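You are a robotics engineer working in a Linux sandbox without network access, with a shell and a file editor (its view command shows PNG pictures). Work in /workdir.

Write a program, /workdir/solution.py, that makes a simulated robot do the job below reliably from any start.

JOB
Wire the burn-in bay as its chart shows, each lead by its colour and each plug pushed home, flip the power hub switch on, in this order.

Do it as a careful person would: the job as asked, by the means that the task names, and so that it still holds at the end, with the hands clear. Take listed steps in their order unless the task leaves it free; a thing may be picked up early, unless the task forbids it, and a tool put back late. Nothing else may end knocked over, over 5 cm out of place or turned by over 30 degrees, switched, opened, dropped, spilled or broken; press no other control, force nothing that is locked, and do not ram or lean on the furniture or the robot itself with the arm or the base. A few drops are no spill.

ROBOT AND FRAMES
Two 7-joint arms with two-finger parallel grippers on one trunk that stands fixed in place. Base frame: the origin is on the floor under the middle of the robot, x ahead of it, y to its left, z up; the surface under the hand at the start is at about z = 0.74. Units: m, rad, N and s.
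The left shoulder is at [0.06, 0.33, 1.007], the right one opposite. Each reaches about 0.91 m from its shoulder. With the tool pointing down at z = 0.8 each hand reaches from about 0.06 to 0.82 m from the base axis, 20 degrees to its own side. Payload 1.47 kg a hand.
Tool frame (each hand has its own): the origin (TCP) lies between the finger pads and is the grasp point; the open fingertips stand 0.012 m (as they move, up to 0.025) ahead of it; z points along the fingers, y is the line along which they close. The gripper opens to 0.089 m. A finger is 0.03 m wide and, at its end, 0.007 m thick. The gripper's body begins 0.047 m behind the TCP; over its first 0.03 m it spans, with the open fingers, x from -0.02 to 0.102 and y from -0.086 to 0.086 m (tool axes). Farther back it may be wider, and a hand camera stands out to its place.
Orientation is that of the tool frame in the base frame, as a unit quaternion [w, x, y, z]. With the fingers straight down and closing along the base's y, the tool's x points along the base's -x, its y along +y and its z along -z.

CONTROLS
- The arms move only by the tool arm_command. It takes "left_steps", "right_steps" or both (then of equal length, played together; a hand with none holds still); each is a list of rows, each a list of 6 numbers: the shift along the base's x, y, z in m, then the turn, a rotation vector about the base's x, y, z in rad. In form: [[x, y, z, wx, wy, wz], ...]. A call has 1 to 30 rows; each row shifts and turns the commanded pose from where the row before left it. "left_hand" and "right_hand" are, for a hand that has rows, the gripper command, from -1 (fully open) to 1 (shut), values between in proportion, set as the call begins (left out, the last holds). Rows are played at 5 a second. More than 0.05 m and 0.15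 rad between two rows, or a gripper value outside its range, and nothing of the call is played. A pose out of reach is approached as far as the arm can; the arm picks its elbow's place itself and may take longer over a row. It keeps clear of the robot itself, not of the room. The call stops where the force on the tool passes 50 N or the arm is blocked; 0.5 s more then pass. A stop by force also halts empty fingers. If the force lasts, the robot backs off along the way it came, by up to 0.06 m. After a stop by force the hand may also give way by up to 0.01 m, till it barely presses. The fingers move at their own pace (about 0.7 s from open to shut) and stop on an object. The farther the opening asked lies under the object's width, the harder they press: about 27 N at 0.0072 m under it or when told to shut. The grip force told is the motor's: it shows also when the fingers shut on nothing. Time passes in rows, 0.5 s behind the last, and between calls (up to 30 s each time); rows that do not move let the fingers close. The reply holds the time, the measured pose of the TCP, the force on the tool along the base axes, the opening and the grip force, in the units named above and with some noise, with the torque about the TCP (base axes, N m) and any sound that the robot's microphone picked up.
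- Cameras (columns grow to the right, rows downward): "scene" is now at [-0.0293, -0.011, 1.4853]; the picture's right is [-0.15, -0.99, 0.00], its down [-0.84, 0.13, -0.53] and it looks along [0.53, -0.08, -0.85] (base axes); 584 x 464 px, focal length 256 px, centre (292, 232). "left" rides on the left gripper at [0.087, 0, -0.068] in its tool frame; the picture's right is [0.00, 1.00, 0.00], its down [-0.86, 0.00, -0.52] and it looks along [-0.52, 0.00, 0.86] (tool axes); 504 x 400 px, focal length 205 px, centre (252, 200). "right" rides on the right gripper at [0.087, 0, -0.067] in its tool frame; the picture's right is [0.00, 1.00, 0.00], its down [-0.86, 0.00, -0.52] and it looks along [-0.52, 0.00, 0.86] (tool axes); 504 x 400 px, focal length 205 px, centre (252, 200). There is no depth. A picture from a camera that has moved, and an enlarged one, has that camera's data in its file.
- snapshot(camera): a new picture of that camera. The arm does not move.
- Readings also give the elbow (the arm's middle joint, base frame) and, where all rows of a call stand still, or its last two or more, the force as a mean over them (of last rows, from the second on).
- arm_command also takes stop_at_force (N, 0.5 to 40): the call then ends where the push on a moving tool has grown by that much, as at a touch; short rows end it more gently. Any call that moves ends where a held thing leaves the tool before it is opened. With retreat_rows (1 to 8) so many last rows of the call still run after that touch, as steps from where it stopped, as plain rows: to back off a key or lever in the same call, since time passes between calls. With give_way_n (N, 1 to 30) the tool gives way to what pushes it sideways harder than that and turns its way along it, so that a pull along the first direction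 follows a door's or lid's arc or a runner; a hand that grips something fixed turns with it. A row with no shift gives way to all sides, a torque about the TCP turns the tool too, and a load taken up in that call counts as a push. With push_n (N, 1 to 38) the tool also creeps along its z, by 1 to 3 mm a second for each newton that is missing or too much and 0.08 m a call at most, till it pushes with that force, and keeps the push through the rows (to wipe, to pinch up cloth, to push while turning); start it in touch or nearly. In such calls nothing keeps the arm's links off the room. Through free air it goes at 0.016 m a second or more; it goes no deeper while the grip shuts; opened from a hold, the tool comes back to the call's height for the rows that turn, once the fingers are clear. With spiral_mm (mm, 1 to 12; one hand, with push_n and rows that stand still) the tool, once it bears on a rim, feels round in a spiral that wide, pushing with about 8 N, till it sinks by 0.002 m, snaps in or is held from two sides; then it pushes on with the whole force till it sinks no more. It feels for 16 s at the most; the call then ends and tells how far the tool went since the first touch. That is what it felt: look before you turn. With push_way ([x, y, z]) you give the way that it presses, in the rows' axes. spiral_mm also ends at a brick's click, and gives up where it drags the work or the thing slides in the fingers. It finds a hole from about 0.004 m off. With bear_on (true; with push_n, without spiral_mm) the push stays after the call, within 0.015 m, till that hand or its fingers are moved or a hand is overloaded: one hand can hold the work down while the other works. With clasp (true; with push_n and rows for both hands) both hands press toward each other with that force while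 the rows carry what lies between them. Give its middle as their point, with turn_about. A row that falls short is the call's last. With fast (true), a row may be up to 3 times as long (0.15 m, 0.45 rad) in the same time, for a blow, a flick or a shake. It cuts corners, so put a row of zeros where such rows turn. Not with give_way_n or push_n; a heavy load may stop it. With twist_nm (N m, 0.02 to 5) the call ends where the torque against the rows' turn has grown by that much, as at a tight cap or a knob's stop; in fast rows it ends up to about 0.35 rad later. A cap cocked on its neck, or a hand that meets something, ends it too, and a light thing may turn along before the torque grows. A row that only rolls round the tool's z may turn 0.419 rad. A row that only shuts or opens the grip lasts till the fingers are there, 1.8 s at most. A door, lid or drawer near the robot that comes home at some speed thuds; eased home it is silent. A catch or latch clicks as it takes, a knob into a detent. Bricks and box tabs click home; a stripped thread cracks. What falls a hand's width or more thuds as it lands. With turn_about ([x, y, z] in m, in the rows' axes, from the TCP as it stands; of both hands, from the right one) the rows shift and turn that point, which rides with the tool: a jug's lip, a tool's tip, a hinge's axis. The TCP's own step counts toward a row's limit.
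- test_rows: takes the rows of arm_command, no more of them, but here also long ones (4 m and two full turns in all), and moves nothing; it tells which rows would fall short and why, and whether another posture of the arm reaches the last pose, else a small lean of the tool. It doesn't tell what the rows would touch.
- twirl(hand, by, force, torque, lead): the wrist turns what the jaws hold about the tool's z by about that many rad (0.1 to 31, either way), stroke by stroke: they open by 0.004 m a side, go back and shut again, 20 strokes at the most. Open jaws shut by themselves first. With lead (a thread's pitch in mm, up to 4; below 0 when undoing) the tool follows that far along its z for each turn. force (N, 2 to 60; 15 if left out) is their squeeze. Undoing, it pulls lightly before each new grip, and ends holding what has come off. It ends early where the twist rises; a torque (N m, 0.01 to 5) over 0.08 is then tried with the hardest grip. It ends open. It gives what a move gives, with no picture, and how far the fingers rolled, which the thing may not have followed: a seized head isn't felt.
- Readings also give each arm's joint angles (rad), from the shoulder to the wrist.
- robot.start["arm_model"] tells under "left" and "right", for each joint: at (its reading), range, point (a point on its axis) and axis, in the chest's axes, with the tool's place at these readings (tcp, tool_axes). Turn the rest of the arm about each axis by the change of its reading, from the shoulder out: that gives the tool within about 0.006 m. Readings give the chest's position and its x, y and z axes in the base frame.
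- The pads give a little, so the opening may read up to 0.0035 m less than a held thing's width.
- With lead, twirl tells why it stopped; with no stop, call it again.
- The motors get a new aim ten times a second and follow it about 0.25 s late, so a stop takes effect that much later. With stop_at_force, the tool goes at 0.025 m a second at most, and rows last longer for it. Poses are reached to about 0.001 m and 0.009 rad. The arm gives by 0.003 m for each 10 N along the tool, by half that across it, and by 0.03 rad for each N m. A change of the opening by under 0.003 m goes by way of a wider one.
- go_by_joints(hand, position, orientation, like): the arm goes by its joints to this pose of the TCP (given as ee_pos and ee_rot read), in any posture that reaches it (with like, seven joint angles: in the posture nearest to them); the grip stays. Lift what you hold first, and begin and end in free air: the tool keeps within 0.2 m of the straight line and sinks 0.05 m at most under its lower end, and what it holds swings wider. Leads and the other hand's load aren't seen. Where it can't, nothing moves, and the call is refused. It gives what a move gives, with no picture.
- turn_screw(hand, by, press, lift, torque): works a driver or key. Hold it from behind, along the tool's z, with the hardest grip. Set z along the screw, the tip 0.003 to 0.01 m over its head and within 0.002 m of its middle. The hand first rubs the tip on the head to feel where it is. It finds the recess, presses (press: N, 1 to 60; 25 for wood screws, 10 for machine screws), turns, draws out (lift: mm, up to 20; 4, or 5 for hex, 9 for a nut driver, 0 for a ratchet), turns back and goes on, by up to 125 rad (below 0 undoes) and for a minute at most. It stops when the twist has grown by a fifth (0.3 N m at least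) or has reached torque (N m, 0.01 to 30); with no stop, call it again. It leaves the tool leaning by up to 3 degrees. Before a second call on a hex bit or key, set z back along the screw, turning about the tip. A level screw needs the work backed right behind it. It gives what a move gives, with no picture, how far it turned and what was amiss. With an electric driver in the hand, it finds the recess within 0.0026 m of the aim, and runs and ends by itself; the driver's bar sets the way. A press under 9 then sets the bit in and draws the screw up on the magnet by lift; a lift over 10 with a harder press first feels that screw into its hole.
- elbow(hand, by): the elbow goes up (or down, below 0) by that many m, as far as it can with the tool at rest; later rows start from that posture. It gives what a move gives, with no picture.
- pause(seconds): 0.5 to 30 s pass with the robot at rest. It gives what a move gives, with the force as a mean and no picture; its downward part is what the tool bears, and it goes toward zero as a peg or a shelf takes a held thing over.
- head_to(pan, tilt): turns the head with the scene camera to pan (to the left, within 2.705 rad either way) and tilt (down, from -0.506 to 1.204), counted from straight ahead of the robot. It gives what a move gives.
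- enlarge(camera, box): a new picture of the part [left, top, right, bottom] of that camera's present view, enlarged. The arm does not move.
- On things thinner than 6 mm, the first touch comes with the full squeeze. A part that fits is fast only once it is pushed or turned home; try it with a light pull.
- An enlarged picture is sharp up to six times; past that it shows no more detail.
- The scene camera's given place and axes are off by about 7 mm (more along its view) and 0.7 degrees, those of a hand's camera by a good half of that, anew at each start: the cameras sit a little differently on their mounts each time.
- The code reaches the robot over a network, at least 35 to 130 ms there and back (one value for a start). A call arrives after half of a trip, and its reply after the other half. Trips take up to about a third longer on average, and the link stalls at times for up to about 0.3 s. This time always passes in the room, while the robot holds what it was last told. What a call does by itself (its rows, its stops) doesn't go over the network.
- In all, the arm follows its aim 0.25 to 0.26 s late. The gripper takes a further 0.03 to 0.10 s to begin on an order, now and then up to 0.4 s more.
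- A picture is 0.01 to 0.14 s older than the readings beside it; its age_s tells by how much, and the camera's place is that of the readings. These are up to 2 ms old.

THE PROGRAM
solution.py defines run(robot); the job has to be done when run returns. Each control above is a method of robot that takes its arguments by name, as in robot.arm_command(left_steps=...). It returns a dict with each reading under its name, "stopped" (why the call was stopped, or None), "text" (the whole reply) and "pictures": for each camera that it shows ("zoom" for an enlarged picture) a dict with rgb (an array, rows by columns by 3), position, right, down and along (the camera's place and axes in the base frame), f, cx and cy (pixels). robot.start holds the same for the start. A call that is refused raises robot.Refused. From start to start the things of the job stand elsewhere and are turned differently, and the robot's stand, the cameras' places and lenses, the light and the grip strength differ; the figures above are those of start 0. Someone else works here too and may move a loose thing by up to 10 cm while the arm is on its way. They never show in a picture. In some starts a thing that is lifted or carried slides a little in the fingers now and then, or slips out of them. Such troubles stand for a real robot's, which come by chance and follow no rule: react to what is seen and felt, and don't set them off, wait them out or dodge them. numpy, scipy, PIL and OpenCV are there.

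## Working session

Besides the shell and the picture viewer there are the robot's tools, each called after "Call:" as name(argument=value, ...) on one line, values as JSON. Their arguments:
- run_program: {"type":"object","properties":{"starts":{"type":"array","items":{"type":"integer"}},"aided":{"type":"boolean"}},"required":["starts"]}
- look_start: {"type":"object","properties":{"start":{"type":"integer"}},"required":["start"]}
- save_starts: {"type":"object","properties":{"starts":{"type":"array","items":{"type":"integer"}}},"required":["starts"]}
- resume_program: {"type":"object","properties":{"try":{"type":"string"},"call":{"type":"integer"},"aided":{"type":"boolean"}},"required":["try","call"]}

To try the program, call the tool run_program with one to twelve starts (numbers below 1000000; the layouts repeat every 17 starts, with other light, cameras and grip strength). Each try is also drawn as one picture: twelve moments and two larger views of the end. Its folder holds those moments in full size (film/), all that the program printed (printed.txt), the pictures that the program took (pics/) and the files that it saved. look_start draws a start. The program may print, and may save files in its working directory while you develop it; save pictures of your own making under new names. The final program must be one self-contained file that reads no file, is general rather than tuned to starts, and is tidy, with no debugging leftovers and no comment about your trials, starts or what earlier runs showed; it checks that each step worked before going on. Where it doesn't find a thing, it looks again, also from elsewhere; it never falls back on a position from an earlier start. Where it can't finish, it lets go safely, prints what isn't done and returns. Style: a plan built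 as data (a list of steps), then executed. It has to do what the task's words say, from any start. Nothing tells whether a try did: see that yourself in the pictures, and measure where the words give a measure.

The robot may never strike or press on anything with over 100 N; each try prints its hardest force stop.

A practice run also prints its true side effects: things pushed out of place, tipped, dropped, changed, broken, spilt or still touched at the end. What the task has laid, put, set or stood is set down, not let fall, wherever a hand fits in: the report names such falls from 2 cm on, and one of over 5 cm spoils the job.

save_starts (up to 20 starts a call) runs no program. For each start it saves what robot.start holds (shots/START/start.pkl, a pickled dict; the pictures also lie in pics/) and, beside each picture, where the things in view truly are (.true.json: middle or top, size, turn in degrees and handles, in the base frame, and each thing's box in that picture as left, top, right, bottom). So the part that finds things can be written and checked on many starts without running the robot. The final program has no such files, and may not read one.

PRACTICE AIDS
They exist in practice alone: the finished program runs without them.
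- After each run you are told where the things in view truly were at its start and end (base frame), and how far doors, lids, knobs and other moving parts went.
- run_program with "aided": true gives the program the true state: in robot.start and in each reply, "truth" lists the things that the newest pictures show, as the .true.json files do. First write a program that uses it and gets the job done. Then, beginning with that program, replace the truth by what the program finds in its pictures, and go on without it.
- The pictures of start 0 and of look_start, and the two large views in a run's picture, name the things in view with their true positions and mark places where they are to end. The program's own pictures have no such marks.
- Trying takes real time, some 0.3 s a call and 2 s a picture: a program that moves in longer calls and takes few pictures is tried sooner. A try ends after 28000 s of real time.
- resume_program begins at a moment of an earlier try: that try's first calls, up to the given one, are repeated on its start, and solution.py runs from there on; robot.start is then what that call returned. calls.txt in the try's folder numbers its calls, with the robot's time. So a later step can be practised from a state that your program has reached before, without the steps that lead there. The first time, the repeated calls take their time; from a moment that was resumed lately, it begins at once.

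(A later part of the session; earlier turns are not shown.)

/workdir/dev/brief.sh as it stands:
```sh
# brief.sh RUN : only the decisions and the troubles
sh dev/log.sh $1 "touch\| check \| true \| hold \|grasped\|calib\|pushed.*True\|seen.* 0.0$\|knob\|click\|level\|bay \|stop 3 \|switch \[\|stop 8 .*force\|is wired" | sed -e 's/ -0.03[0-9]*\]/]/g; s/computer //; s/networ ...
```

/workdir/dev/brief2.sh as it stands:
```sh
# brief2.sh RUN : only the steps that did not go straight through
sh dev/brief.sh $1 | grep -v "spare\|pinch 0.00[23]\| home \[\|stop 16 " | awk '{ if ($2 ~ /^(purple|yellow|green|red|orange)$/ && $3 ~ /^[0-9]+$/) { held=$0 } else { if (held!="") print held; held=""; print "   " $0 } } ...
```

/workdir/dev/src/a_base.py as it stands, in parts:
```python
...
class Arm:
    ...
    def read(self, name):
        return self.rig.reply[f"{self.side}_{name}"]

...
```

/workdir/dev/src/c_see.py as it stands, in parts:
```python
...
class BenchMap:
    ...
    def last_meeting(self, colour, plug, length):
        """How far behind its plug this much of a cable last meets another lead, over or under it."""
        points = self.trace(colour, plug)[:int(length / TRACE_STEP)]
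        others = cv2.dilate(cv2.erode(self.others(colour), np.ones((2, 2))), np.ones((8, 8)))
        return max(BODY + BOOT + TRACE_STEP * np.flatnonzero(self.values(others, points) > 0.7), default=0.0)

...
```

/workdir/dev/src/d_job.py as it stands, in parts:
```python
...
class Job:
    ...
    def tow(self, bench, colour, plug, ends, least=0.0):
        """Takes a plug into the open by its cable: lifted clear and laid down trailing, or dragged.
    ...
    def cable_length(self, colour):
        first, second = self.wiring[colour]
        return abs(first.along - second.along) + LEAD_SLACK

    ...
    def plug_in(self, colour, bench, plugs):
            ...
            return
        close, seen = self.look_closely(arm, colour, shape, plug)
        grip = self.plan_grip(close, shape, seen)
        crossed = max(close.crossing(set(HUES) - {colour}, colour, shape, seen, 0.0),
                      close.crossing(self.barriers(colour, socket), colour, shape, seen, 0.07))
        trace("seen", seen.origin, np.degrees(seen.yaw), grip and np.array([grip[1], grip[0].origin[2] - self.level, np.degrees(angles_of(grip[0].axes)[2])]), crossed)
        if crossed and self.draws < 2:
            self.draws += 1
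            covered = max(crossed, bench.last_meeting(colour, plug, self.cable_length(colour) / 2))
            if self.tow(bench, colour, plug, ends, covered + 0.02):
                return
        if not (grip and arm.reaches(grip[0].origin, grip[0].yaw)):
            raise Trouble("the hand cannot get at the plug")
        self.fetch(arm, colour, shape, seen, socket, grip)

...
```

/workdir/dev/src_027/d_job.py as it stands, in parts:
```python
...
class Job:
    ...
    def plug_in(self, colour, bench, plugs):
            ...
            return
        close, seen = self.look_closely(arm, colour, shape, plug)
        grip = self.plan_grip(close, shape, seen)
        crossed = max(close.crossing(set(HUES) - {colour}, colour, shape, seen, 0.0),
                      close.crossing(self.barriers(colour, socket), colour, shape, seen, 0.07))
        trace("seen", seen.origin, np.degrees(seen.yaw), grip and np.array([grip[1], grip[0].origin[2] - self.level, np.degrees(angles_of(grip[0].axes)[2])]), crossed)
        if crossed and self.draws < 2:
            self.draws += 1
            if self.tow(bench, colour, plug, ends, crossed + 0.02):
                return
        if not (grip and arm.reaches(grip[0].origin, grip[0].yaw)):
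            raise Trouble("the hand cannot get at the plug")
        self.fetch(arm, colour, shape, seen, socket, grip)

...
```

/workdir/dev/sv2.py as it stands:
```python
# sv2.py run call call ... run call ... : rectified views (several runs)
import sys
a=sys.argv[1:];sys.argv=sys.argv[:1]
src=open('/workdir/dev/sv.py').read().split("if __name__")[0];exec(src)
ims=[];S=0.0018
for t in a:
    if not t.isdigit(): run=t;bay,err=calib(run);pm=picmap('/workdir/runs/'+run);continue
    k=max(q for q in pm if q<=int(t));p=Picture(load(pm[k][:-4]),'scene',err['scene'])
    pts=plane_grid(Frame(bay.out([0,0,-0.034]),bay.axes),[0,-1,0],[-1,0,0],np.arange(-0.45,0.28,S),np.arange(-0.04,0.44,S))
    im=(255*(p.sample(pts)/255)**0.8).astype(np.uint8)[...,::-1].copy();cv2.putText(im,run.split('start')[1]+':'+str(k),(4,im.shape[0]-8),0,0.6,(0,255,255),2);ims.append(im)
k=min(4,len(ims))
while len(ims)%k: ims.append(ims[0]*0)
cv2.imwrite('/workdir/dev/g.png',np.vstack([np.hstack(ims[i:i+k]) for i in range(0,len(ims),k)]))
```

View /workdir/dev/g.png

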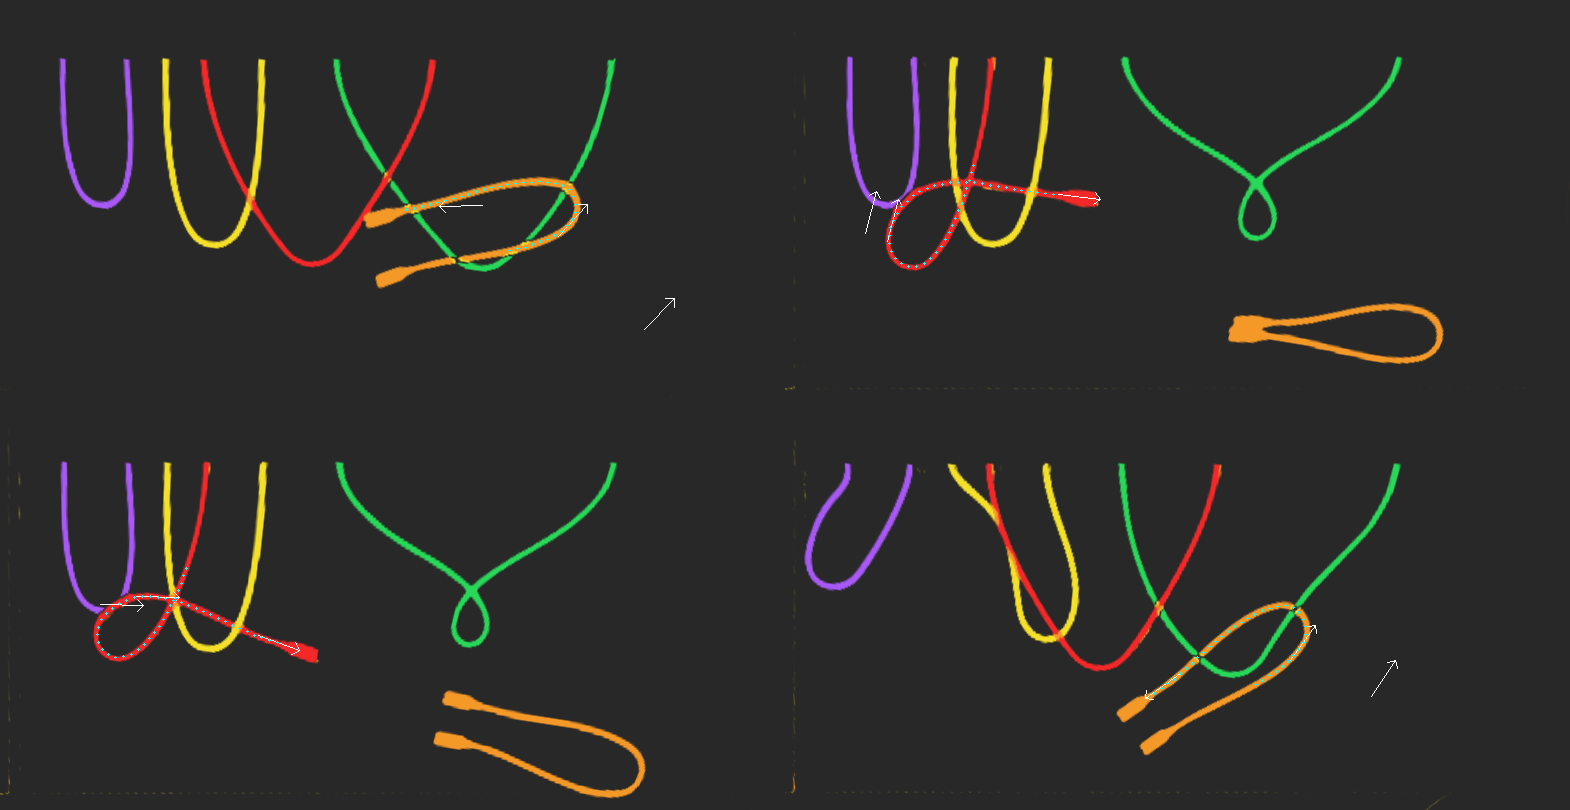

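```bash
cd /workdir && python - <<'EOF'
p='dev/src/d_job.py';s=open(p).read()
s=s.replace('''            covered = max(crossed, bench.last_meeting(colour, plug, self.cable_length(colour) / 2))
            if self.tow(bench, colour, plug, ends, covered + 0.02):
''','''            if self.tow(bench, colour, plug, ends, crossed + 0.02):
''')
open(p,'w').write(s)
EOF
cp dev/src_027/c_see.py dev/src/c_see.py; diff -r dev/src dev/src_027 | head -70; sh dev/build.sh
```

```text
diff -r dev/src/a_base.py dev/src_027/a_base.py
82,83d81
< FOLDING_REACH = 0.33
< EASE_OFF = 0.02  # the way back after a cable has held the hand up
334,337d331
<     def folding(self, place):
<         """How far a place lies inside the circle in which the arm has to fold up tightly."""
<         return max(0.0, FOLDING_REACH - np.linalg.norm((place - self.shoulder)[:2]))
< 
363,366c357
<         """Moves from aim to aim and spares the wall for those to come; if stopped, it eases off.
< 
<         Toward the shoulder, where the folding arm swings its elbow out, it goes in short legs.
<         """
---
>         """Moves from aim to aim, sparing the wall from there on and for the aims to come after."""
368,376c359,361
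<             start = self.place
<             legs = 1 + int(np.linalg.norm(aim[0] - start) / 0.05) if self.folding(aim[0]) else 1
<             for place, angles in np.linspace((start, self.angles), aim, legs + 1)[1:]:
<                 if not self.move(place, angles, **options):
<                     back = start - self.place
<                     self.shift(back * EASE_OFF / max(np.linalg.norm(back), EASE_OFF), **options)
<                     self.spare_wall([])
<                     return False
<                 self.spare_wall((route + onward)[index:index + 3])
---
>             if not self.move(*aim, **options):
>                 return False
>             self.spare_wall((route + onward)[index + 1:index + 3])
diff -r dev/src/d_job.py dev/src_027/d_job.py
456d455
<         spans = [end.along - anchor.along for anchor in self.anchors(colour) for end in self.vacancies(colour)]
467,469d465
<                 # A lead that is made to point away from its socket twists, and rolls its plug over.
<                 twisting = sum(max(0.0, abs(wrap(end.yaw - self.bay.yaw - 0.8 * np.sign(span))) - 1.2)
<                                for span in spans)
475,476c471
<                         + 0.03 * abs(wrap(end.yaw - self.bay.yaw)) + 0.1 * self.setbacks_at(end.origin)
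<                         + 0.2 * twisting + 1.5 * arm.folding(goal.origin))
---
>                         + 0.03 * abs(wrap(end.yaw - self.bay.yaw)) + 0.1 * self.setbacks_at(end.origin))
```

Call:
run_program(starts=[69,70,72,75,76,77,78,80,82,83,97,100], aided=true)

```text
start 69: the program ran to its end; ended at 1568 s after 828 calls; force stops 0; side effects: none; picture: runs/029_start69/film.png
truly, at the start (base frame, m): purple usb lead middle [0.462, 0.147, 0.742]; purple plug middle [0.461, 0.05, 0.744], turned -168.0 degrees; purple plug middle [0.5, 0.059, 0.744], turned -168.0 degrees; yellow network lead middle [0.372, -0.003, 0.743]; yellow plug middle [0.353, -0.119, 0.746], turned -179.0 degrees; yellow plug middle [0.393, -0.118, 0.746], turned -179.0 degrees; green network lead middle [0.44, -0.333, 0.743]; green plug middle [0.442, -0.186, 0.746], turned -6.0 degrees; green plug middle [0.48, -0.191, 0.746], turned -8.0 degrees; red power lead middle [0.351, 0.092, 0.744]; red plug middle [0.295, -0.035, 0.746], turned 165.0 degrees; red plug middle [0.336, -0.039, 0.747], turned 162.0 degrees; orange power lead middle [0.396, -0.331, 0.744]; orange plug middle [0.358, -0.216, 0.746], turned 10.0 degrees; orange plug middle [0.391, -0.222, 0.746], turned 15.0 degrees; power hub switch middle [0.647, -0.172, 0.813], slid to 0.0 (shut 0.0, open 0.016)
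truly, at the end (base frame, m): purple usb lead middle [0.488, 0.182, 0.764]; purple plug middle [0.58, 0.151, 0.778], turned -90.0 degrees; purple plug middle [0.58, 0.212, 0.778], turned -90.0 degrees; yellow network lead middle [0.469, 0.071, 0.759]; yellow plug middle [0.582, 0.022, 0.778], turned -91.0 degrees; yellow plug middle [0.583, 0.114, 0.778], turned -90.0 degrees; green network lead middle [0.458, -0.154, 0.754]; green plug middle [0.582, -0.05, 0.778], turned -90.0 degrees; green plug middle [0.582, -0.313, 0.777], turned -93.0 degrees; red power lead middle [0.457, -0.031, 0.757]; red plug middle [0.58, -0.142, 0.777], turned -90.0 degrees; red plug middle [0.581, 0.077, 0.778], turned -90.0 degrees; orange power lead middle [0.487, -0.287, 0.768]; orange plug middle [0.58, -0.351, 0.777], turned 87.0 degrees; orange plug middle [0.581, -0.218, 0.777], turned 89.0 degrees; power hub switch middle [0.647, -0.188, 0.813], slid to 0.016 (shut 0.0, open 0.016)
truly, parts that move: power hub switch slides from 0 (shut) to 16 (open) mm: 0 at the start, 0 to 16 on the way, 16 at the end
The bay is wired and the power hub is on.

start 70: the program ran to its end; ended at 691 s after 361 calls; force stops 0; side effects: none; picture: runs/029_start70/film.png
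truly, at the start (base frame, m): purple usb lead middle [0.476, 0.026, 0.742]; purple plug middle [0.448, -0.066, 0.744], turned 175.0 degrees; purple plug middle [0.487, -0.069, 0.744], turned 175.0 degrees; yellow network lead middle [0.332, 0.056, 0.744]; yellow plug middle [0.347, -0.06, 0.746], turned -163.0 degrees; yellow plug middle [0.386, -0.049, 0.746], turned -163.0 degrees; green network lead middle [0.402, -0.369, 0.743]; green plug middle [0.435, -0.225, 0.746], turned -21.0 degrees; green plug middle [0.473, -0.24, 0.746], turned -21.0 degrees; red power lead middle [0.295, 0.11, 0.743]; red plug middle [0.258, -0.021, 0.746], turned 173.0 degrees; red plug middle [0.29, -0.024, 0.746], turned 173.0 degrees; orange power lead middle [0.306, -0.307, 0.743]; orange plug middle [0.26, -0.2, 0.746], turned 13.0 degrees; orange plug middle [0.299, -0.191, 0.746], turned 13.0 degrees; power hub switch middle [0.597, -0.222, 0.813], slid to 0.0 (shut 0.0, open 0.016)
truly, at the end (base frame, m): purple usb lead middle [0.438, 0.132, 0.763]; purple plug middle [0.531, 0.101, 0.778], turned -90.0 degrees; purple plug middle [0.531, 0.162, 0.778], turned -90.0 degrees; yellow network lead middle [0.424, -0.008, 0.761]; yellow plug middle [0.533, -0.028, 0.778], turned -90.0 degrees; yellow plug middle [0.533, 0.064, 0.778], turned -90.0 degrees; green network lead middle [0.402, -0.233, 0.754]; green plug middle [0.532, -0.1, 0.778], turned -90.0 degrees; green plug middle [0.532, -0.364, 0.778], turned -90.0 degrees; red power lead middle [0.428, -0.078, 0.762]; red plug middle [0.531, 0.027, 0.778], turned -90.0 degrees; red plug middle [0.531, -0.192, 0.778], turned -90.0 degrees; orange power lead middle [0.433, -0.337, 0.762]; orange plug middle [0.531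, -0.401, 0.778], turned -90.0 degrees; orange plug middle [0.531, -0.268, 0.778], turned -90.0 degrees; power hub switch middle [0.597, -0.238, 0.813], slid to 0.016 (shut 0.0, open 0.016)
truly, parts that move: power hub switch slides from 0 (shut) to 16 (open) mm: 0 at the start, 0 to 16 on the way, 16 at the end
The bay is wired and the power hub is on.

start 72: the program ran to its end; ended at 856 s after 448 calls; force stops 0; side effects: none; picture: runs/029_start72/film.png
truly, at the start (base frame, m): purple usb lead middle [0.513, 0.146, 0.743]; purple plug middle [0.471, 0.066, 0.744], turned 153.0 degrees; purple plug middle [0.507, 0.048, 0.744], turned 153.0 degrees; yellow network lead middle [0.397, 0.099, 0.743]; yellow plug middle [0.35, -0.009, 0.746], turned 167.0 degrees; yellow plug middle [0.389, -0.018, 0.746], turned 167.0 degrees; green network lead middle [0.409, -0.234, 0.743]; green plug middle [0.421, -0.1, 0.746], turned 12.0 degrees; green plug middle [0.46, -0.092, 0.746], turned 12.0 degrees; red power lead middle [0.237, 0.072, 0.743]; red plug middle [0.242, -0.063, 0.746], turned -170.0 degrees; red plug middle [0.281, -0.056, 0.746], turned -170.0 degrees; orange power lead middle [0.406, -0.328, 0.743]; orange plug middle [0.402, -0.212, 0.746], turned -8.0 degrees; orange plug middle [0.442, -0.218, 0.746], turned -8.0 degrees; power hub switch middle [0.597, -0.172, 0.813], slid to 0.0 (shut 0.0, open 0.016)
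truly, at the end (base frame, m): purple usb lead middle [0.442, 0.163, 0.766]; purple plug middle [0.53, 0.151, 0.779], turned -90.0 degrees; purple plug middle [0.53, 0.212, 0.778], turned -90.0 degrees; yellow network lead middle [0.429, 0.073, 0.76]; yellow plug middle [0.533, 0.114, 0.778], turned -90.0 degrees; yellow plug middle [0.533, 0.022, 0.778], turned -90.0 degrees; green network lead middle [0.407, -0.163, 0.756]; green plug middle [0.532, -0.05, 0.778], turned -90.0 degrees; green plug middle [0.532, -0.314, 0.778], turned -90.0 degrees; red power lead middle [0.407, -0.031, 0.759]; red plug middle [0.531, -0.142, 0.779], turned -90.0 degrees; red plug middle [0.531, 0.077, 0.778], turned -90.0 degrees; orange power lead middle [0.42, -0.286, 0.761]; orange plug middle [0.531, -0.218, 0.779], turned -90.0 degrees; orange plug middle [0.531, -0.351, 0.778], turned -90.0 degrees; power hub switch middle [0.597, -0.188, 0.813], slid to 0.016 (shut 0.0, open 0.016)
truly, parts that move: power hub switch slides from 0 (shut) to 16 (open) mm: 0 at the start, 0 to 16 on the way, 16 at the end
The bay is wired and the power hub is on.

start 75: the program ran to its end; ended at 1041 s after 538 calls; force stops 0; side effects: none; picture: runs/029_start75/film.png
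truly, at the start (base frame, m): purple usb lead middle [0.489, -0.002, 0.743]; purple plug middle [0.488, -0.082, 0.744], turned 168.0 degrees; purple plug middle [0.527, -0.091, 0.744], turned 168.0 degrees; yellow network lead middle [0.439, 0.066, 0.743]; yellow plug middle [0.41, -0.048, 0.746], turned 176.0 degrees; yellow plug middle [0.45, -0.051, 0.746], turned 175.0 degrees; green network lead middle [0.425, -0.313, 0.743]; green plug middle [0.494, -0.182, 0.746], turned -35.0 degrees; green plug middle [0.526, -0.205, 0.746], turned -35.0 degrees; red power lead middle [0.307, 0.096, 0.743]; red plug middle [0.254, -0.029, 0.746], turned 165.0 degrees; red plug middle [0.293, -0.039, 0.746], turned 165.0 degrees; orange power lead middle [0.262, -0.296, 0.743]; orange plug middle [0.296, -0.186, 0.746], turned -27.0 degrees; orange plug middle [0.332, -0.204, 0.746], turned -27.0 degrees; power hub switch middle [0.597, -0.172, 0.813], slid to 0.0 (shut 0.0, open 0.016)
truly, at the end (base frame, m): purple usb lead middle [0.454, 0.18, 0.762]; purple plug middle [0.53, 0.212, 0.778], turned -90.0 degrees; purple plug middle [0.531, 0.151, 0.778], turned -90.0 degrees; yellow network lead middle [0.429, 0.101, 0.76]; yellow plug middle [0.532, 0.022, 0.778], turned -90.0 degrees; yellow plug middle [0.533, 0.114, 0.778], turned -90.0 degrees; green network lead middle [0.402, -0.183, 0.757]; green plug middle [0.532, -0.314, 0.778], turned 89.0 degrees; green plug middle [0.533, -0.05, 0.778], turned 90.0 degrees; red power lead middle [0.406, -0.031, 0.761]; red plug middle [0.531, -0.142, 0.778], turned -90.0 degrees; red plug middle [0.53, 0.077, 0.779], turned -90.0 degrees; orange power lead middle [0.432, -0.284, 0.764]; orange plug middle [0.531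, -0.351, 0.778], turned -90.0 degrees; orange plug middle [0.53, -0.218, 0.779], turned -90.0 degrees; power hub switch middle [0.597, -0.188, 0.813], slid to 0.016 (shut 0.0, open 0.016)
truly, parts that move: power hub switch slides from 0 (shut) to 16 (open) mm: 0 at the start, 0 to 16 on the way, 16 at the end
The bay is wired and the power hub is on.

start 76: the program ran to its end; ended at 760 s after 396 calls; force stops 0; side effects: none; picture: runs/029_start76/film.png
truly, at the start (base frame, m): purple usb lead middle [0.582, 0.124, 0.742]; purple plug middle [0.521, 0.049, 0.744], turned 153.0 degrees; purple plug middle [0.556, 0.031, 0.744], turned 153.0 degrees; yellow network lead middle [0.505, 0.021, 0.743]; yellow plug middle [0.549, -0.054, 0.746], turned 178.0 degrees; yellow plug middle [0.589, -0.056, 0.746], turned 178.0 degrees; green network lead middle [0.605, -0.302, 0.742]; green plug middle [0.571, -0.168, 0.746], turned 23.0 degrees; green plug middle [0.608, -0.153, 0.746], turned 23.0 degrees; red power lead middle [0.374, 0.113, 0.743]; red plug middle [0.345, -0.02, 0.746], turned 176.0 degrees; red plug middle [0.385, -0.023, 0.746], turned 176.0 degrees; orange power lead middle [0.418, -0.224, 0.743]; orange plug middle [0.36, -0.123, 0.746], turned 20.0 degrees; orange plug middle [0.397, -0.109, 0.746], turned 20.0 degrees; power hub switch middle [0.697, -0.172, 0.813], slid to 0.0 (shut 0.0, open 0.016)
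truly, at the end (base frame, m): purple usb lead middle [0.608, 0.189, 0.765]; purple plug middle [0.63, 0.151, 0.779], turned -90.0 degrees; purple plug middle [0.63, 0.212, 0.779], turned -90.0 degrees; yellow network lead middle [0.533, 0.029, 0.76]; yellow plug middle [0.632, 0.022, 0.778], turned -90.0 degrees; yellow plug middle [0.632, 0.114, 0.778], turned -90.0 degrees; green network lead middle [0.504, -0.169, 0.755]; green plug middle [0.632, -0.05, 0.778], turned -90.0 degrees; green plug middle [0.632, -0.314, 0.778], turned -90.0 degrees; red power lead middle [0.507, -0.03, 0.758]; red plug middle [0.631, -0.142, 0.778], turned -91.0 degrees; red plug middle [0.631, 0.077, 0.778], turned -90.0 degrees; orange power lead middle [0.534, -0.286, 0.763]; orange plug middle [0.63, -0.351, 0.779], turned -90.0 degrees; orange plug middle [0.63, -0.218, 0.779], turned -90.0 degrees; power hub switch middle [0.697, -0.188, 0.813], slid to 0.016 (shut 0.0, open 0.016)
truly, parts that move: power hub switch slides from 0 (shut) to 16 (open) mm: 0 at the start, 0 to 16 on the way, 16 at the end
The bay is wired and the power hub is on.

start 77: the program ran to its end; ended at 725 s after 369 calls; force stops 0; side effects: none; picture: runs/029_start77/film.png
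truly, at the start (base frame, m): purple usb lead middle [0.529, 0.117, 0.742]; purple plug middle [0.542, 0.021, 0.744], turned -160.0 degrees; purple plug middle [0.58, 0.035, 0.744], turned -160.0 degrees; yellow network lead middle [0.387, 0.002, 0.743]; yellow plug middle [0.377, -0.116, 0.746], turned -175.0 degrees; yellow plug middle [0.417, -0.113, 0.746], turned -175.0 degrees; green network lead middle [0.562, -0.213, 0.743]; green plug middle [0.575, -0.066, 0.746], turned -13.0 degrees; green plug middle [0.614, -0.075, 0.746], turned -13.0 degrees; red power lead middle [0.347, 0.13, 0.743]; red plug middle [0.33, -0.004, 0.746], turned -179.0 degrees; red plug middle [0.37, -0.004, 0.746], turned -179.0 degrees; orange power lead middle [0.408, -0.316, 0.743]; orange plug middle [0.348, -0.216, 0.746], turned 21.0 degrees; orange plug middle [0.386, -0.202, 0.746], turned 21.0 degrees; power hub switch middle [0.697, -0.222, 0.813], slid to 0.0 (shut 0.0, open 0.016)
truly, at the end (base frame, m): purple usb lead middle [0.538, 0.132, 0.764]; purple plug middle [0.63, 0.101, 0.778], turned -90.0 degrees; purple plug middle [0.63, 0.162, 0.778], turned -90.0 degrees; yellow network lead middle [0.519, 0.02, 0.76]; yellow plug middle [0.632, -0.028, 0.778], turned -90.0 degrees; yellow plug middle [0.632, 0.064, 0.778], turned -90.0 degrees; green network lead middle [0.526, -0.233, 0.759]; green plug middle [0.632, -0.364, 0.778], turned -90.0 degrees; green plug middle [0.632, -0.1, 0.778], turned -90.0 degrees; red power lead middle [0.522, -0.091, 0.762]; red plug middle [0.631, 0.027, 0.778], turned -90.0 degrees; red plug middle [0.631, -0.192, 0.779], turned -90.0 degrees; orange power lead middle [0.52, -0.335, 0.761]; orange plug middle [0.63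, -0.268, 0.779], turned -90.0 degrees; orange plug middle [0.63, -0.401, 0.779], turned -90.0 degrees; power hub switch middle [0.697, -0.238, 0.813], slid to 0.016 (shut 0.0, open 0.016)
truly, parts that move: power hub switch slides from 0 (shut) to 16 (open) mm: 0 at the start, 0 to 16 on the way, 16 at the end
The bay is wired and the power hub is on.

start 78: the program ran to its end; ended at 674 s after 346 calls; force stops 0; side effects: none; picture: runs/029_start78/film.png
truly, at the start (base frame, m): purple usb lead middle [0.497, 0.091, 0.742]; purple plug middle [0.477, -0.003, 0.744], turned -180.0 degrees; purple plug middle [0.517, -0.003, 0.744], turned 180.0 degrees; yellow network lead middle [0.301, 0.183, 0.744]; yellow plug middle [0.342, 0.069, 0.746], turned -148.0 degrees; yellow plug middle [0.377, 0.095, 0.746], turned -151.0 degrees; green network lead middle [0.384, -0.257, 0.743]; green plug middle [0.411, -0.112, 0.746], turned -18.0 degrees; green plug middle [0.449, -0.125, 0.746], turned -18.0 degrees; red power lead middle [0.332, 0.179, 0.743]; red plug middle [0.243, 0.083, 0.746], turned 148.0 degrees; red plug middle [0.277, 0.049, 0.746], turned 150.0 degrees; orange power lead middle [0.281, -0.347, 0.743]; orange plug middle [0.286, -0.231, 0.746], turned -12.0 degrees; orange plug middle [0.325, -0.239, 0.746], turned -12.0 degrees; power hub switch middle [0.597, -0.172, 0.813], slid to 0.0 (shut 0.0, open 0.016)
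truly, at the end (base frame, m): purple usb lead middle [0.446, 0.187, 0.762]; purple plug middle [0.53, 0.212, 0.778], turned -90.0 degrees; purple plug middle [0.531, 0.151, 0.778], turned -90.0 degrees; yellow network lead middle [0.431, 0.039, 0.782]; yellow plug middle [0.532, 0.022, 0.778], turned -91.0 degrees; yellow plug middle [0.532, 0.114, 0.778], turned -90.0 degrees; green network lead middle [0.402, -0.185, 0.756]; green plug middle [0.532, -0.05, 0.778], turned -90.0 degrees; green plug middle [0.532, -0.314, 0.778], turned -90.0 degrees; red power lead middle [0.424, -0.02, 0.772]; red plug middle [0.531, -0.142, 0.779], turned -90.0 degrees; red plug middle [0.531, 0.077, 0.778], turned -89.0 degrees; orange power lead middle [0.42, -0.286, 0.761]; orange plug middle [0.531, -0.218, 0.778], turned -90.0 degrees; orange plug middle [0.531, -0.351, 0.778], turned -90.0 degrees; power hub switch middle [0.597, -0.188, 0.813], slid to 0.016 (shut 0.0, open 0.016)
truly, parts that move: power hub switch slides from 0 (shut) to 16 (open) mm: 0 at the start, 0 to 16 on the way, 16 at the end
The bay is wired and the power hub is on.

start 80: the program ran to its end; ended at 1181 s after 619 calls; force stops 0; side effects: none; picture: runs/029_start80/film.png
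truly, at the start (base frame, m): purple usb lead middle [0.532, 0.099, 0.742]; purple plug middle [0.468, 0.027, 0.745], turned 150.0 degrees; purple plug middle [0.503, 0.007, 0.744], turned 150.0 degrees; yellow network lead middle [0.426, 0.037, 0.743]; yellow plug middle [0.449, -0.063, 0.746], turned 177.0 degrees; yellow plug middle [0.489, -0.065, 0.746], turned 177.0 degrees; green network lead middle [0.557, -0.367, 0.742]; green plug middle [0.538, -0.231, 0.746], turned 19.0 degrees; green plug middle [0.576, -0.218, 0.746], turned 19.0 degrees; red power lead middle [0.275, 0.161, 0.742]; red plug middle [0.295, 0.027, 0.746], turned -163.0 degrees; red plug middle [0.333, 0.038, 0.746], turned -163.0 degrees; orange power lead middle [0.378, -0.167, 0.743]; orange plug middle [0.296, -0.085, 0.746], turned 35.0 degrees; orange plug middle [0.329, -0.062, 0.746], turned 35.0 degrees; power hub switch middle [0.647, -0.172, 0.813], slid to 0.0 (shut 0.0, open 0.016)
truly, at the end (base frame, m): purple usb lead middle [0.56, 0.186, 0.769]; purple plug middle [0.58, 0.151, 0.778], turned 90.0 degrees; purple plug middle [0.581, 0.212, 0.778], turned -90.0 degrees; yellow network lead middle [0.477, 0.039, 0.76]; yellow plug middle [0.582, 0.022, 0.778], turned -90.0 degrees; yellow plug middle [0.582, 0.114, 0.778], turned -90.0 degrees; green network lead middle [0.478, -0.178, 0.761]; green plug middle [0.582, -0.05, 0.778], turned 90.0 degrees; green plug middle [0.582, -0.314, 0.778], turned 89.0 degrees; red power lead middle [0.457, -0.031, 0.759]; red plug middle [0.58, -0.142, 0.779], turned -90.0 degrees; red plug middle [0.581, 0.077, 0.778], turned -90.0 degrees; orange power lead middle [0.47, -0.286, 0.761]; orange plug middle [0.581, -0.218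, 0.778], turned -90.0 degrees; orange plug middle [0.58, -0.351, 0.778], turned -90.0 degrees; power hub switch middle [0.647, -0.188, 0.813], slid to 0.016 (shut 0.0, open 0.016)
truly, parts that move: power hub switch slides from 0 (shut) to 16 (open) mm: 0 at the start, 0 to 16 on the way, 16 at the end
The bay is wired and the power hub is on.

start 82: the program ran to its end; ended at 745 s after 381 calls; force stops 0; side effects: none; picture: runs/029_start82/film.png
truly, at the start (base frame, m): purple usb lead middle [0.505, 0.094, 0.742]; purple plug middle [0.491, -0.001, 0.744], turned -177.0 degrees; purple plug middle [0.531, 0.002, 0.744], turned -177.0 degrees; yellow network lead middle [0.409, 0.08, 0.743]; yellow plug middle [0.411, -0.038, 0.746], turned -169.0 degrees; yellow plug middle [0.45, -0.03, 0.746], turned -169.0 degrees; green network lead middle [0.384, -0.327, 0.742]; green plug middle [0.364, -0.179, 0.746], turned -20.0 degrees; green plug middle [0.401, -0.193, 0.746], turned -20.0 degrees; red power lead middle [0.255, 0.157, 0.743]; red plug middle [0.232, 0.023, 0.746], turned 179.0 degrees; red plug middle [0.272, 0.022, 0.746], turned 179.0 degrees; orange power lead middle [0.329, -0.374, 0.743]; orange plug middle [0.281, -0.268, 0.746], turned 14.0 degrees; orange plug middle [0.32, -0.258, 0.746], turned 14.0 degrees; power hub switch middle [0.597, -0.172, 0.813], slid to 0.0 (shut 0.0, open 0.016)
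truly, at the end (base frame, m): purple usb lead middle [0.446, 0.185, 0.763]; purple plug middle [0.53, 0.212, 0.778], turned -90.0 degrees; purple plug middle [0.531, 0.151, 0.778], turned -90.0 degrees; yellow network lead middle [0.419, 0.069, 0.76]; yellow plug middle [0.532, 0.022, 0.778], turned -90.0 degrees; yellow plug middle [0.532, 0.114, 0.778], turned -90.0 degrees; green network lead middle [0.404, -0.194, 0.756]; green plug middle [0.532, -0.05, 0.778], turned -90.0 degrees; green plug middle [0.532, -0.314, 0.778], turned -90.0 degrees; red power lead middle [0.407, -0.031, 0.759]; red plug middle [0.531, -0.142, 0.778], turned -90.0 degrees; red plug middle [0.531, 0.077, 0.778], turned -90.0 degrees; orange power lead middle [0.42, -0.286, 0.762]; orange plug middle [0.53, -0.218, 0.779], turned -90.0 degrees; orange plug middle [0.53, -0.351, 0.778], turned -90.0 degrees; power hub switch middle [0.597, -0.188, 0.813], slid to 0.016 (shut 0.0, open 0.016)
truly, parts that move: power hub switch slides from 0 (shut) to 16 (open) mm: 0 at the start, 0 to 16 on the way, 16 at the end
The bay is wired and the power hub is on.

start 83: the program ran to its end; ended at 727 s after 373 calls; force stops 0; side effects: none; picture: runs/029_start83/film.png
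truly, at the start (base frame, m): purple usb lead middle [0.517, 0.179, 0.742]; purple plug middle [0.472, 0.103, 0.744], turned 146.0 degrees; purple plug middle [0.505, 0.08, 0.744], turned 146.0 degrees; yellow network lead middle [0.433, 0.089, 0.743]; yellow plug middle [0.385, -0.009, 0.746], turned 147.0 degrees; yellow plug middle [0.418, -0.031, 0.746], turned 147.0 degrees; green network lead middle [0.504, -0.369, 0.743]; green plug middle [0.491, -0.244, 0.746], turned 33.0 degrees; green plug middle [0.524, -0.223, 0.746], turned 33.0 degrees; red power lead middle [0.278, 0.19, 0.743]; red plug middle [0.254, 0.056, 0.746], turned 178.0 degrees; red plug middle [0.294, 0.055, 0.746], turned 178.0 degrees; orange power lead middle [0.296, -0.192, 0.743]; orange plug middle [0.256, -0.083, 0.746], turned 10.0 degrees; orange plug middle [0.296, -0.076, 0.746], turned 10.0 degrees; power hub switch middle [0.597, -0.172, 0.813], slid to 0.0 (shut 0.0, open 0.016)
truly, at the end (base frame, m): purple usb lead middle [0.443, 0.159, 0.766]; purple plug middle [0.53, 0.151, 0.779], turned -90.0 degrees; purple plug middle [0.53, 0.212, 0.778], turned -90.0 degrees; yellow network lead middle [0.422, 0.048, 0.76]; yellow plug middle [0.532, 0.022, 0.778], turned -90.0 degrees; yellow plug middle [0.532, 0.114, 0.778], turned -90.0 degrees; green network lead middle [0.407, -0.161, 0.757]; green plug middle [0.532, -0.05, 0.778], turned -90.0 degrees; green plug middle [0.532, -0.314, 0.778], turned -90.0 degrees; red power lead middle [0.407, -0.031, 0.758]; red plug middle [0.531, -0.142, 0.778], turned -90.0 degrees; red plug middle [0.531, 0.077, 0.778], turned -90.0 degrees; orange power lead middle [0.42, -0.285, 0.761]; orange plug middle [0.531, -0.218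, 0.778], turned -90.0 degrees; orange plug middle [0.53, -0.351, 0.779], turned -90.0 degrees; power hub switch middle [0.597, -0.188, 0.813], slid to 0.016 (shut 0.0, open 0.016)
truly, parts that move: power hub switch slides from 0 (shut) to 16 (open) mm: 0 at the start, 0 to 16 on the way, 16 at the end
The bay is wired and the power hub is on.

start 97: the program ran to its end; ended at 695 s after 352 calls; force stops 0; side effects: none; picture: runs/029_start97/film.png
truly, at the start (base frame, m): purple usb lead middle [0.532, 0.099, 0.742]; purple plug middle [0.468, 0.027, 0.745], turned 151.0 degrees; purple plug middle [0.503, 0.008, 0.744], turned 150.0 degrees; yellow network lead middle [0.426, 0.037, 0.743]; yellow plug middle [0.449, -0.063, 0.746], turned 177.0 degrees; yellow plug middle [0.489, -0.065, 0.746], turned 177.0 degrees; green network lead middle [0.558, -0.367, 0.742]; green plug middle [0.538, -0.231, 0.746], turned 19.0 degrees; green plug middle [0.576, -0.218, 0.746], turned 19.0 degrees; red power lead middle [0.275, 0.161, 0.742]; red plug middle [0.295, 0.027, 0.746], turned -163.0 degrees; red plug middle [0.333, 0.038, 0.746], turned -163.0 degrees; orange power lead middle [0.378, -0.167, 0.743]; orange plug middle [0.296, -0.085, 0.746], turned 35.0 degrees; orange plug middle [0.329, -0.062, 0.746], turned 35.0 degrees; power hub switch middle [0.647, -0.172, 0.813], slid to 0.0 (shut 0.0, open 0.016)
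truly, at the end (base frame, m): purple usb lead middle [0.502, 0.212, 0.761]; purple plug middle [0.581, 0.151, 0.778], turned -90.0 degrees; purple plug middle [0.58, 0.212, 0.779], turned -90.0 degrees; yellow network lead middle [0.477, 0.039, 0.76]; yellow plug middle [0.582, 0.022, 0.778], turned -90.0 degrees; yellow plug middle [0.583, 0.114, 0.778], turned -90.0 degrees; green network lead middle [0.495, -0.211, 0.768]; green plug middle [0.582, -0.051, 0.778], turned -88.0 degrees; green plug middle [0.582, -0.314, 0.778], turned -90.0 degrees; red power lead middle [0.457, -0.033, 0.759]; red plug middle [0.581, -0.142, 0.779], turned -90.0 degrees; red plug middle [0.581, 0.077, 0.778], turned -90.0 degrees; orange power lead middle [0.545, -0.293, 0.757]; orange plug middle [0.581, -0.351, 0.779], turned -90.0 degrees; orange plug middle [0.581, -0.218, 0.778], turned -91.0 degrees; power hub switch middle [0.647, -0.188, 0.813], slid to 0.016 (shut 0.0, open 0.016)
truly, parts that move: power hub switch slides from 0 (shut) to 16 (open) mm: 0 at the start, 0 to 16 on the way, 16 at the end
The bay is wired and the power hub is on.

start 100: the program ran to its end; ended at 740 s after 378 calls; force stops 0; side effects: none; picture: runs/029_start100/film.png
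truly, at the start (base frame, m): purple usb lead middle [0.517, 0.179, 0.742]; purple plug middle [0.472, 0.103, 0.744], turned 146.0 degrees; purple plug middle [0.505, 0.08, 0.744], turned 146.0 degrees; yellow network lead middle [0.433, 0.089, 0.743]; yellow plug middle [0.385, -0.009, 0.746], turned 147.0 degrees; yellow plug middle [0.418, -0.031, 0.746], turned 147.0 degrees; green network lead middle [0.504, -0.369, 0.743]; green plug middle [0.491, -0.244, 0.746], turned 33.0 degrees; green plug middle [0.524, -0.223, 0.746], turned 33.0 degrees; red power lead middle [0.278, 0.19, 0.743]; red plug middle [0.254, 0.056, 0.746], turned 178.0 degrees; red plug middle [0.294, 0.055, 0.746], turned 178.0 degrees; orange power lead middle [0.296, -0.192, 0.743]; orange plug middle [0.256, -0.083, 0.746], turned 10.0 degrees; orange plug middle [0.296, -0.076, 0.746], turned 10.0 degrees; power hub switch middle [0.597, -0.172, 0.813], slid to 0.0 (shut 0.0, open 0.016)
truly, at the end (base frame, m): purple usb lead middle [0.443, 0.16, 0.762]; purple plug middle [0.53, 0.151, 0.779], turned -90.0 degrees; purple plug middle [0.53, 0.212, 0.778], turned -90.0 degrees; yellow network lead middle [0.422, 0.048, 0.76]; yellow plug middle [0.532, 0.022, 0.778], turned -90.0 degrees; yellow plug middle [0.532, 0.114, 0.778], turned -90.0 degrees; green network lead middle [0.407, -0.16, 0.757]; green plug middle [0.532, -0.05, 0.778], turned -90.0 degrees; green plug middle [0.532, -0.314, 0.778], turned -90.0 degrees; red power lead middle [0.407, -0.032, 0.759]; red plug middle [0.531, -0.142, 0.778], turned -89.0 degrees; red plug middle [0.531, 0.077, 0.779], turned -89.0 degrees; orange power lead middle [0.42, -0.286, 0.761]; orange plug middle [0.531, -0.218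, 0.778], turned -90.0 degrees; orange plug middle [0.53, -0.351, 0.778], turned -90.0 degrees; power hub switch middle [0.597, -0.188, 0.813], slid to 0.016 (shut 0.0, open 0.016)
truly, parts that move: power hub switch slides from 0 (shut) to 16 (open) mm: 0 at the start, 0 to 16 on the way, 16 at the end
The bay is wired and the power hub is on.
```

```bash
cd /workdir; cp -r dev/src dev/src_029; grep "leant\|STOPPED\|pop\|thud" runs/029_*/trace.txt | cut -c1-200; grep -c ELBOW runs/029_*/trace.txt | grep -v ":0"; echo == 69; sh dev/brief2.sh 029_start69 | grep -v "travel right" | cut -c1-120
```

```text
runs/029_start69/trace.txt:[301 616s] STOPPED arm_command stopped in row 5 (right hand): the held thing left the tool; the commanded pose is now the measured one
== 69
153 green 3 [-0.111 -0.] 80.0 white NET right 0
232 red 1 [-0.302 0.125] -99.9 hub A right 0
258 orange 5 [-0.235 0.089] 105.0 white 12 V right 0
   261 seen [0.358 -0.091 0.746] 107.5677 [0.023 0.026 0. ] 0.084
   261 tow 0.19 False [-0.199 -0.101] -56.8 right [-0.28 0.38] -56.8103
282 orange 6 [-0.15 0.183] -79.9 hub C right 0
   298 pushed [-0.351 -1.306 3.694] False
   301 STOPPED arm_command r5 the held thing left the tool
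   301 again [3.649 -0.606 7.494] False
   305 pushed [4.279 0.797 7.708] False
   308 again [4.179 0.497 8.508] False
   312 orange lead: the plug did not snap in
319 orange 7 [-0.286 0.078] 130.0 white 12 V right 0
345 orange 8 [-0.022 -0.199] -39.9 hub C right 0
   345 tow 0.098 True [-0.1 -0.17] -65.7 right [-0.16 -0.01] -43.2245
   348 orange lead: the cable is not where it was
351 orange 8 [-0.055 -0.167] 35.0 hub C right 0
   354 orange lead: no plug lies where one seemed to
357 orange 7 [-0.124 -0.065] 85.0 hub C right 0
   360 orange lead: no plug lies where one seemed to
363 orange 7 [-0.133 -0.12] 130.0 hub C right 0
   366 orange lead: no plug lies where one seemed to
369 orange 8 [-0.089 -0.193] -64.9 hub C right 0
   372 orange lead: no plug lies where one seemed to
375 orange 7 [-0.022 -0.199] -39.9 hub C right 1
   375 tow 0.114 True [-0.106 -0.155] -63.8 right [-0.22 -0.13] -63.8158
   381 stop 5 r5 force
   384 stop 5.0 r6 force
   386 stop 4 r26 force
393 orange 9 [-0.147 -0.169] 165.0 hub C right 0
   393 tow 0.082 True [-0.065 -0.197] -14.4 right [-0.12 -0.19] -81.9637
   396 orange lead: the cable is not where it was
399 orange 9 [-0.102 -0.037] 45.0 hub C right 0
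   402 orange lead: no plug lies where one seemed to
405 orange 8 [-0.147 -0.169] 165.0 hub C right 1
   405 tow 0.082 True [-0.065 -0.197] -14.9 right [-0.12 -0.19] -82.4414
   408 orange lead: the cable is not where it was
411 orange 9 [-0.164 -0.109] -124.9 hub C right 0
   414 orange lead: no plug lies where one seemed to
417 orange 9 [-0.147 -0.169] 165.0 hub C right 2
   417 tow 0.178 False [-0.154 -0.095] 63.0 right [-0.16 -0.1] 63.0778
436 orange 7 [-0.147 -0.17] 165.0 hub C right 3
   436 tow 0.074 True [-0.072 -0.196] -15.4 right [-0.1 -0.19] -82.9178
   439 orange lead: the cable is not where it was
442 orange 7 [-0.132 -0.06] 60.0 hub C right 3
   442 tow 0.094 True [-0.149 -0.15] -74.1 right [-0.2 -0.16] -74.1036
   450 stop 5.0 r9 force
480 orange 8 [-0.021 -0.187] 20.0 hub C right 0
   480 tow 0.054 True [-0.076 -0.198] -10.0 right [-0.12 -0.16] -10.0181
   483 orange lead: the cable is not where it was
486 orange 7 [-0.157 -0.104] 120.0 hub C right 0
   489 orange lead: no plug lies where one seemed to
492 orange 7 [-0.133 -0.055] 65.0 hub C right 0
   495 orange lead: no plug lies where one seemed to
498 orange 7 [-0.105 -0.034] 45.0 hub C right 0
   501 orange lead: no plug lies where one seemed to
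504 orange 8 [-0.106 -0.192] -59.9 hub C right 0
   507 orange lead: no plug lies where one seemed to
510 orange 7 [-0.021 -0.187] 20.0 hub C right 1
   510 tow 0.07 True [-0.091 -0.195] -21.958 right [-0.14 -0.16] -21.958
   513 orange lead: the cable is not where it was
516 orange 6 [-0.021 -0.187] 20.0 hub C right 2
   516 tow 0.13 True [-0.131 -0.151] -62.0 right [-0.16 -0.07] -84.5651
   524 pinch 0.0044 [0.456 -0.336 0.766] 0.0 -45.0211
   525 stop 5.0 r7 force
534 orange 7 [-0.148 -0.125] -94.9 hub C right 0
   537 orange lead: no plug lies where one seemed to
540 orange 7 [-0.02 -0.187] 25.0 hub C right 3
   540 tow 0.054 True [-0.074 -0.202] -6.9 right [-0.12 -0.16] -6.9297
   543 orange lead: the cable is not where it was
546 orange 6 [-0.132 -0.058] 70.0 hub C right 3
   546 tow 0.078 True [-0.136 -0.134] -56.9 right [-0.18 -0.13] -56.9416
   555 stop 5.0 r3 force
564 orange 7 [-0.103 -0.036] 45.0 hub C right 3
   564 tow 0.062 True [-0.145 -0.086] 64.1 right [-0.14 -0.04] 64.1596
   576 stop 4 r2 force
583 orange 6 [-0.02 -0.051] -19.9 hub C right 0
   583 tow 0.058 True [-0.077 -0.028] -15.6 right [-0.14 0.02] -15.6521
   591 stop 5.0 r4 force
600 orange 7 [-0.112 -0.026] 55.0 hub C right 4
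   603 orange lead: no plug lies where one seemed to
606 orange 6 [-0.071 -0.029] 0.0 hub C right 1
   606 tow 0.158 False [-0.136 -0.136] -61.5 right [-0.16 -0.16] -61.5295
   609 orange lead: the cable is not where it was
612 orange 6 [-0.071 -0.029] 0.0 hub C right 2
   619 orange lead: the hand cannot get at the plug
622 orange 5 [-0.021 -0.184] 20.0 hub C right 4
   622 tow 0.126 True [-0.128 -0.152] -61.1 right [-0.18 -0.16] -38.6092
   629 pinch 0.0044 [0.463 -0.335 0.768] 0.0 71.9477
   630 stop 5.0 r12 force
   632 stop 4 r20 force
660 orange 7 [-0.021 -0.184] 10.0 hub C right 0
   660 tow 0.066 True [-0.089 -0.185] -17.6 right [-0.22 -0.16] -17.6321
   663 orange lead: the cable is not where it was
666 orange 8 [-0.111 -0.02] 45.0 hub C right 0
   669 orange lead: no plug lies where one seemed to
672 orange 8 [-0.112 -0.16] -44.9 hub C right 0
   675 orange lead: no plug lies where one seemed to
678 orange 8 [-0.163 -0.1] 130.0 hub C right 0
   681 orange lead: no plug lies where one seemed to
684 orange 8 [-0.112 -0.16] -44.9 hub C right 3
   684 tow 0.054 True [-0.148 -0.116] -56.8 right [-0.12 -0.13] -34.3762
703 orange 7 [-0.097 -0.167] -49.9 hub C right 0
   706 orange lead: no plug lies where one seemed to
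709 orange 7 [-0.022 -0.184] 20.0 hub C right 1
   709 tow 0.126 True [-0.118 -0.143] -51.0 right [-0.2 -0.1] -73.5826
   712 orange lead: the cable is not where it was
715 orange 7 [-0.073 -0.025] 0.0 hub C right 0
   722 orange lead: the hand cannot get at the plug
725 orange 7 [-0.038 -0.05] -29.9 hub C right 0
   732 orange lead: the hand cannot get at the plug
735 orange 7 [-0.038 -0.05] -29.9 hub C right 1
   735 tow 0.054 True [-0.089 -0.025] -10.3 right [-0.14 0.02] 12.1253
754 orange 8 [-0.06 0.068] 55.0 hub C right 0
   774 pushed [-6.033 0.759 -1.343] False
```

```bash
cd /workdir && python dev/sv2.py 029_start69 258 282 319 345 393 442 480 583 660 715 754 800 && cp dev/g.png dev/g1.png; awk '{n=substr($1,2)+0} n>=258&&n<=345 || n>=754' runs/029_start69/trace.txt | grep -v "check\|travel" | cut -c1-170
```

```text
[258 486s] orange 5 [-0.235  0.089 -0.032] 105.0598 white computer 12 V right 0
[261 489s]   true orange plug [ 0.358 -0.091  0.746] 108 90 in hand [  19.087    2.874 -113.038]
[261 491s] seen [ 0.358 -0.091  0.746] 107.5677 [0.023 0.026 0.   ] 0.084
[261 491s] tow 0.19 False [-0.199 -0.101 -0.036] -56.8103 right [-0.28   0.38  -0.036] -56.8103
[269 501s] pinch 0.0029 [ 0.396 -0.282  0.766] 0.0 -69.9844
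[282 555s] orange 6 [-0.15   0.183 -0.032] -79.9402 power hub C right 0
[285 558s]   true orange plug [0.437 0.032 0.749] 100 79 in hand [ -11.587   -3.869 -110.183]
[285 559s] seen [0.443 0.006 0.746] -73.8778 [0.018 0.029 0.   ] 0.0
[289 568s] grasped 0.0122 [ 18.126  -0.    -23.127]
[295 587s]   true orange plug [ 0.476 -0.217  0.78 ] 177 83 in hand [ -9.027   0.854 -21.484]
[295 588s] hold [ 0.155 -0.255 -0.428] [-0.376  6.799  0.   ] 0.9877
[297 597s] touch [-6.651 -0.006  0.394] [0.2208, -0.3019, 1.256]
[298 609s] pushed [-0.351 -1.306  3.694] False
[301 616s] STOPPED arm_command stopped in row 5 (right hand): the held thing left the tool; the commanded pose is now the measured one
[301 616s] again [ 3.649 -0.606  7.494] False
[304 620s] touch [-13.421   0.697   2.808] [0.1981, -0.2994, 1.2686]
[305 624s] pushed [4.279 0.797 7.708] False
[308 635s] again [4.179 0.497 8.508] False
[312 642s] PRINT orange lead: the plug did not snap in
[319 649s] orange 7 [-0.286  0.078 -0.032] 130.0598 white computer 12 V right 0
[322 653s]   true orange plug [ 0.325 -0.123  0.746] -52 90 in hand [  -7.454   -0.39  -113.8  ]
[322 654s] seen [ 0.309 -0.101  0.746] 128.3018 [0.023 0.026 0.   ] 0.0
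[326 658s] grasped 0.0122 [ 18.961  -0.    -20.835]
[332 681s]   true orange plug [ 0.478 -0.35   0.778] -179 90 in hand [ -7.759  -0.182 -20.316]
[332 681s] hold [ 0.304 -0.226 -0.292] [-0.276  0.391  0.   ] 0.9915
[334 688s] touch [-7.237 -0.458 -0.263] [0.2268, -0.1253, 1.1499]
[335 694s] pushed [-0.137 -0.858  0.937] True
[338 697s] home [-22.101  -0.281  20.233] 0.0118
[339 698s] stop 16 stopped in row 8 (right hand): the force on the tool changed by as much as was asked; the 
[339 698s] home [-21.901  -0.282  20.433] 0.0118
[345 703s] orange 8 [-0.022 -0.199 -0.032] -39.9402 power hub C right 0
[345 704s] tow 0.098 True [-0.1   -0.17  -0.036] -65.7245 right [-0.16  -0.01  -0.036] -43.2245
[754 1257s] orange 8 [-0.06   0.068 -0.032] 55.0598 power hub C right 0
[757 1260s]   true orange plug [ 0.501 -0.131  0.768] -125 84 in hand [-18.794  15.168 -90.767]
[761 1263s]   true orange plug [ 0.501 -0.131  0.768] -125 84 in hand [  2.241  -2.03  -91.804]
[761 1264s] seen [ 0.512 -0.116  0.746] 51.5713 [0.018 0.029 0.   ] 0.0
[765 1276s] grasped 0.0117 [ 17.862   0.    -23.765]
[771 1288s]   true orange plug [ 0.486 -0.218  0.779] -178 81 in hand [  1.764  -0.492 -22.004]
[771 1289s] hold [ 8.832  0.302 -4.529] [ 0.199 13.193  0.   ] 0.9996
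[773 1297s] touch [-12.533   1.159  -0.543] [0.1965, -0.2479, 1.2581]
[774 1301s] pushed [-6.033  0.759 -1.343] False
[777 1308s] touch [-6.816  0.165 -2.122] [0.1798, -0.2522, 1.2672]
[778 1313s] pushed [-0.816  0.565 -2.422] True
[781 1316s] home [-37.061   0.534  20.233] 0.0123
[782 1319s] stop 16 stopped in row 9 (right hand): the force on the tool changed by as much as was asked; the 
[782 1319s] home [-36.462   0.134  19.333] 0.0115
[803 1339s] home [-24.083  -0.079  20.933] 0.0119
[804 1341s] stop 16 stopped in row 9 (right hand): the force on the tool changed by as much as was asked; the 
[804 1341s] home [-23.383   0.12   20.833] 0.0119
[820 1356s] knob 1912.3979 -0.0013
[824 1361s] TEXT heard: click
[824 1361s] switch [-0.001 -0.015 -0.001] ['heard: snap', 'heard: click'] [1.0, 4.0, 0.8]
[828 1365s] knob 1908.8931 0.014
[828 1365s] PRINT The bay is wired and the power hub is on.
```

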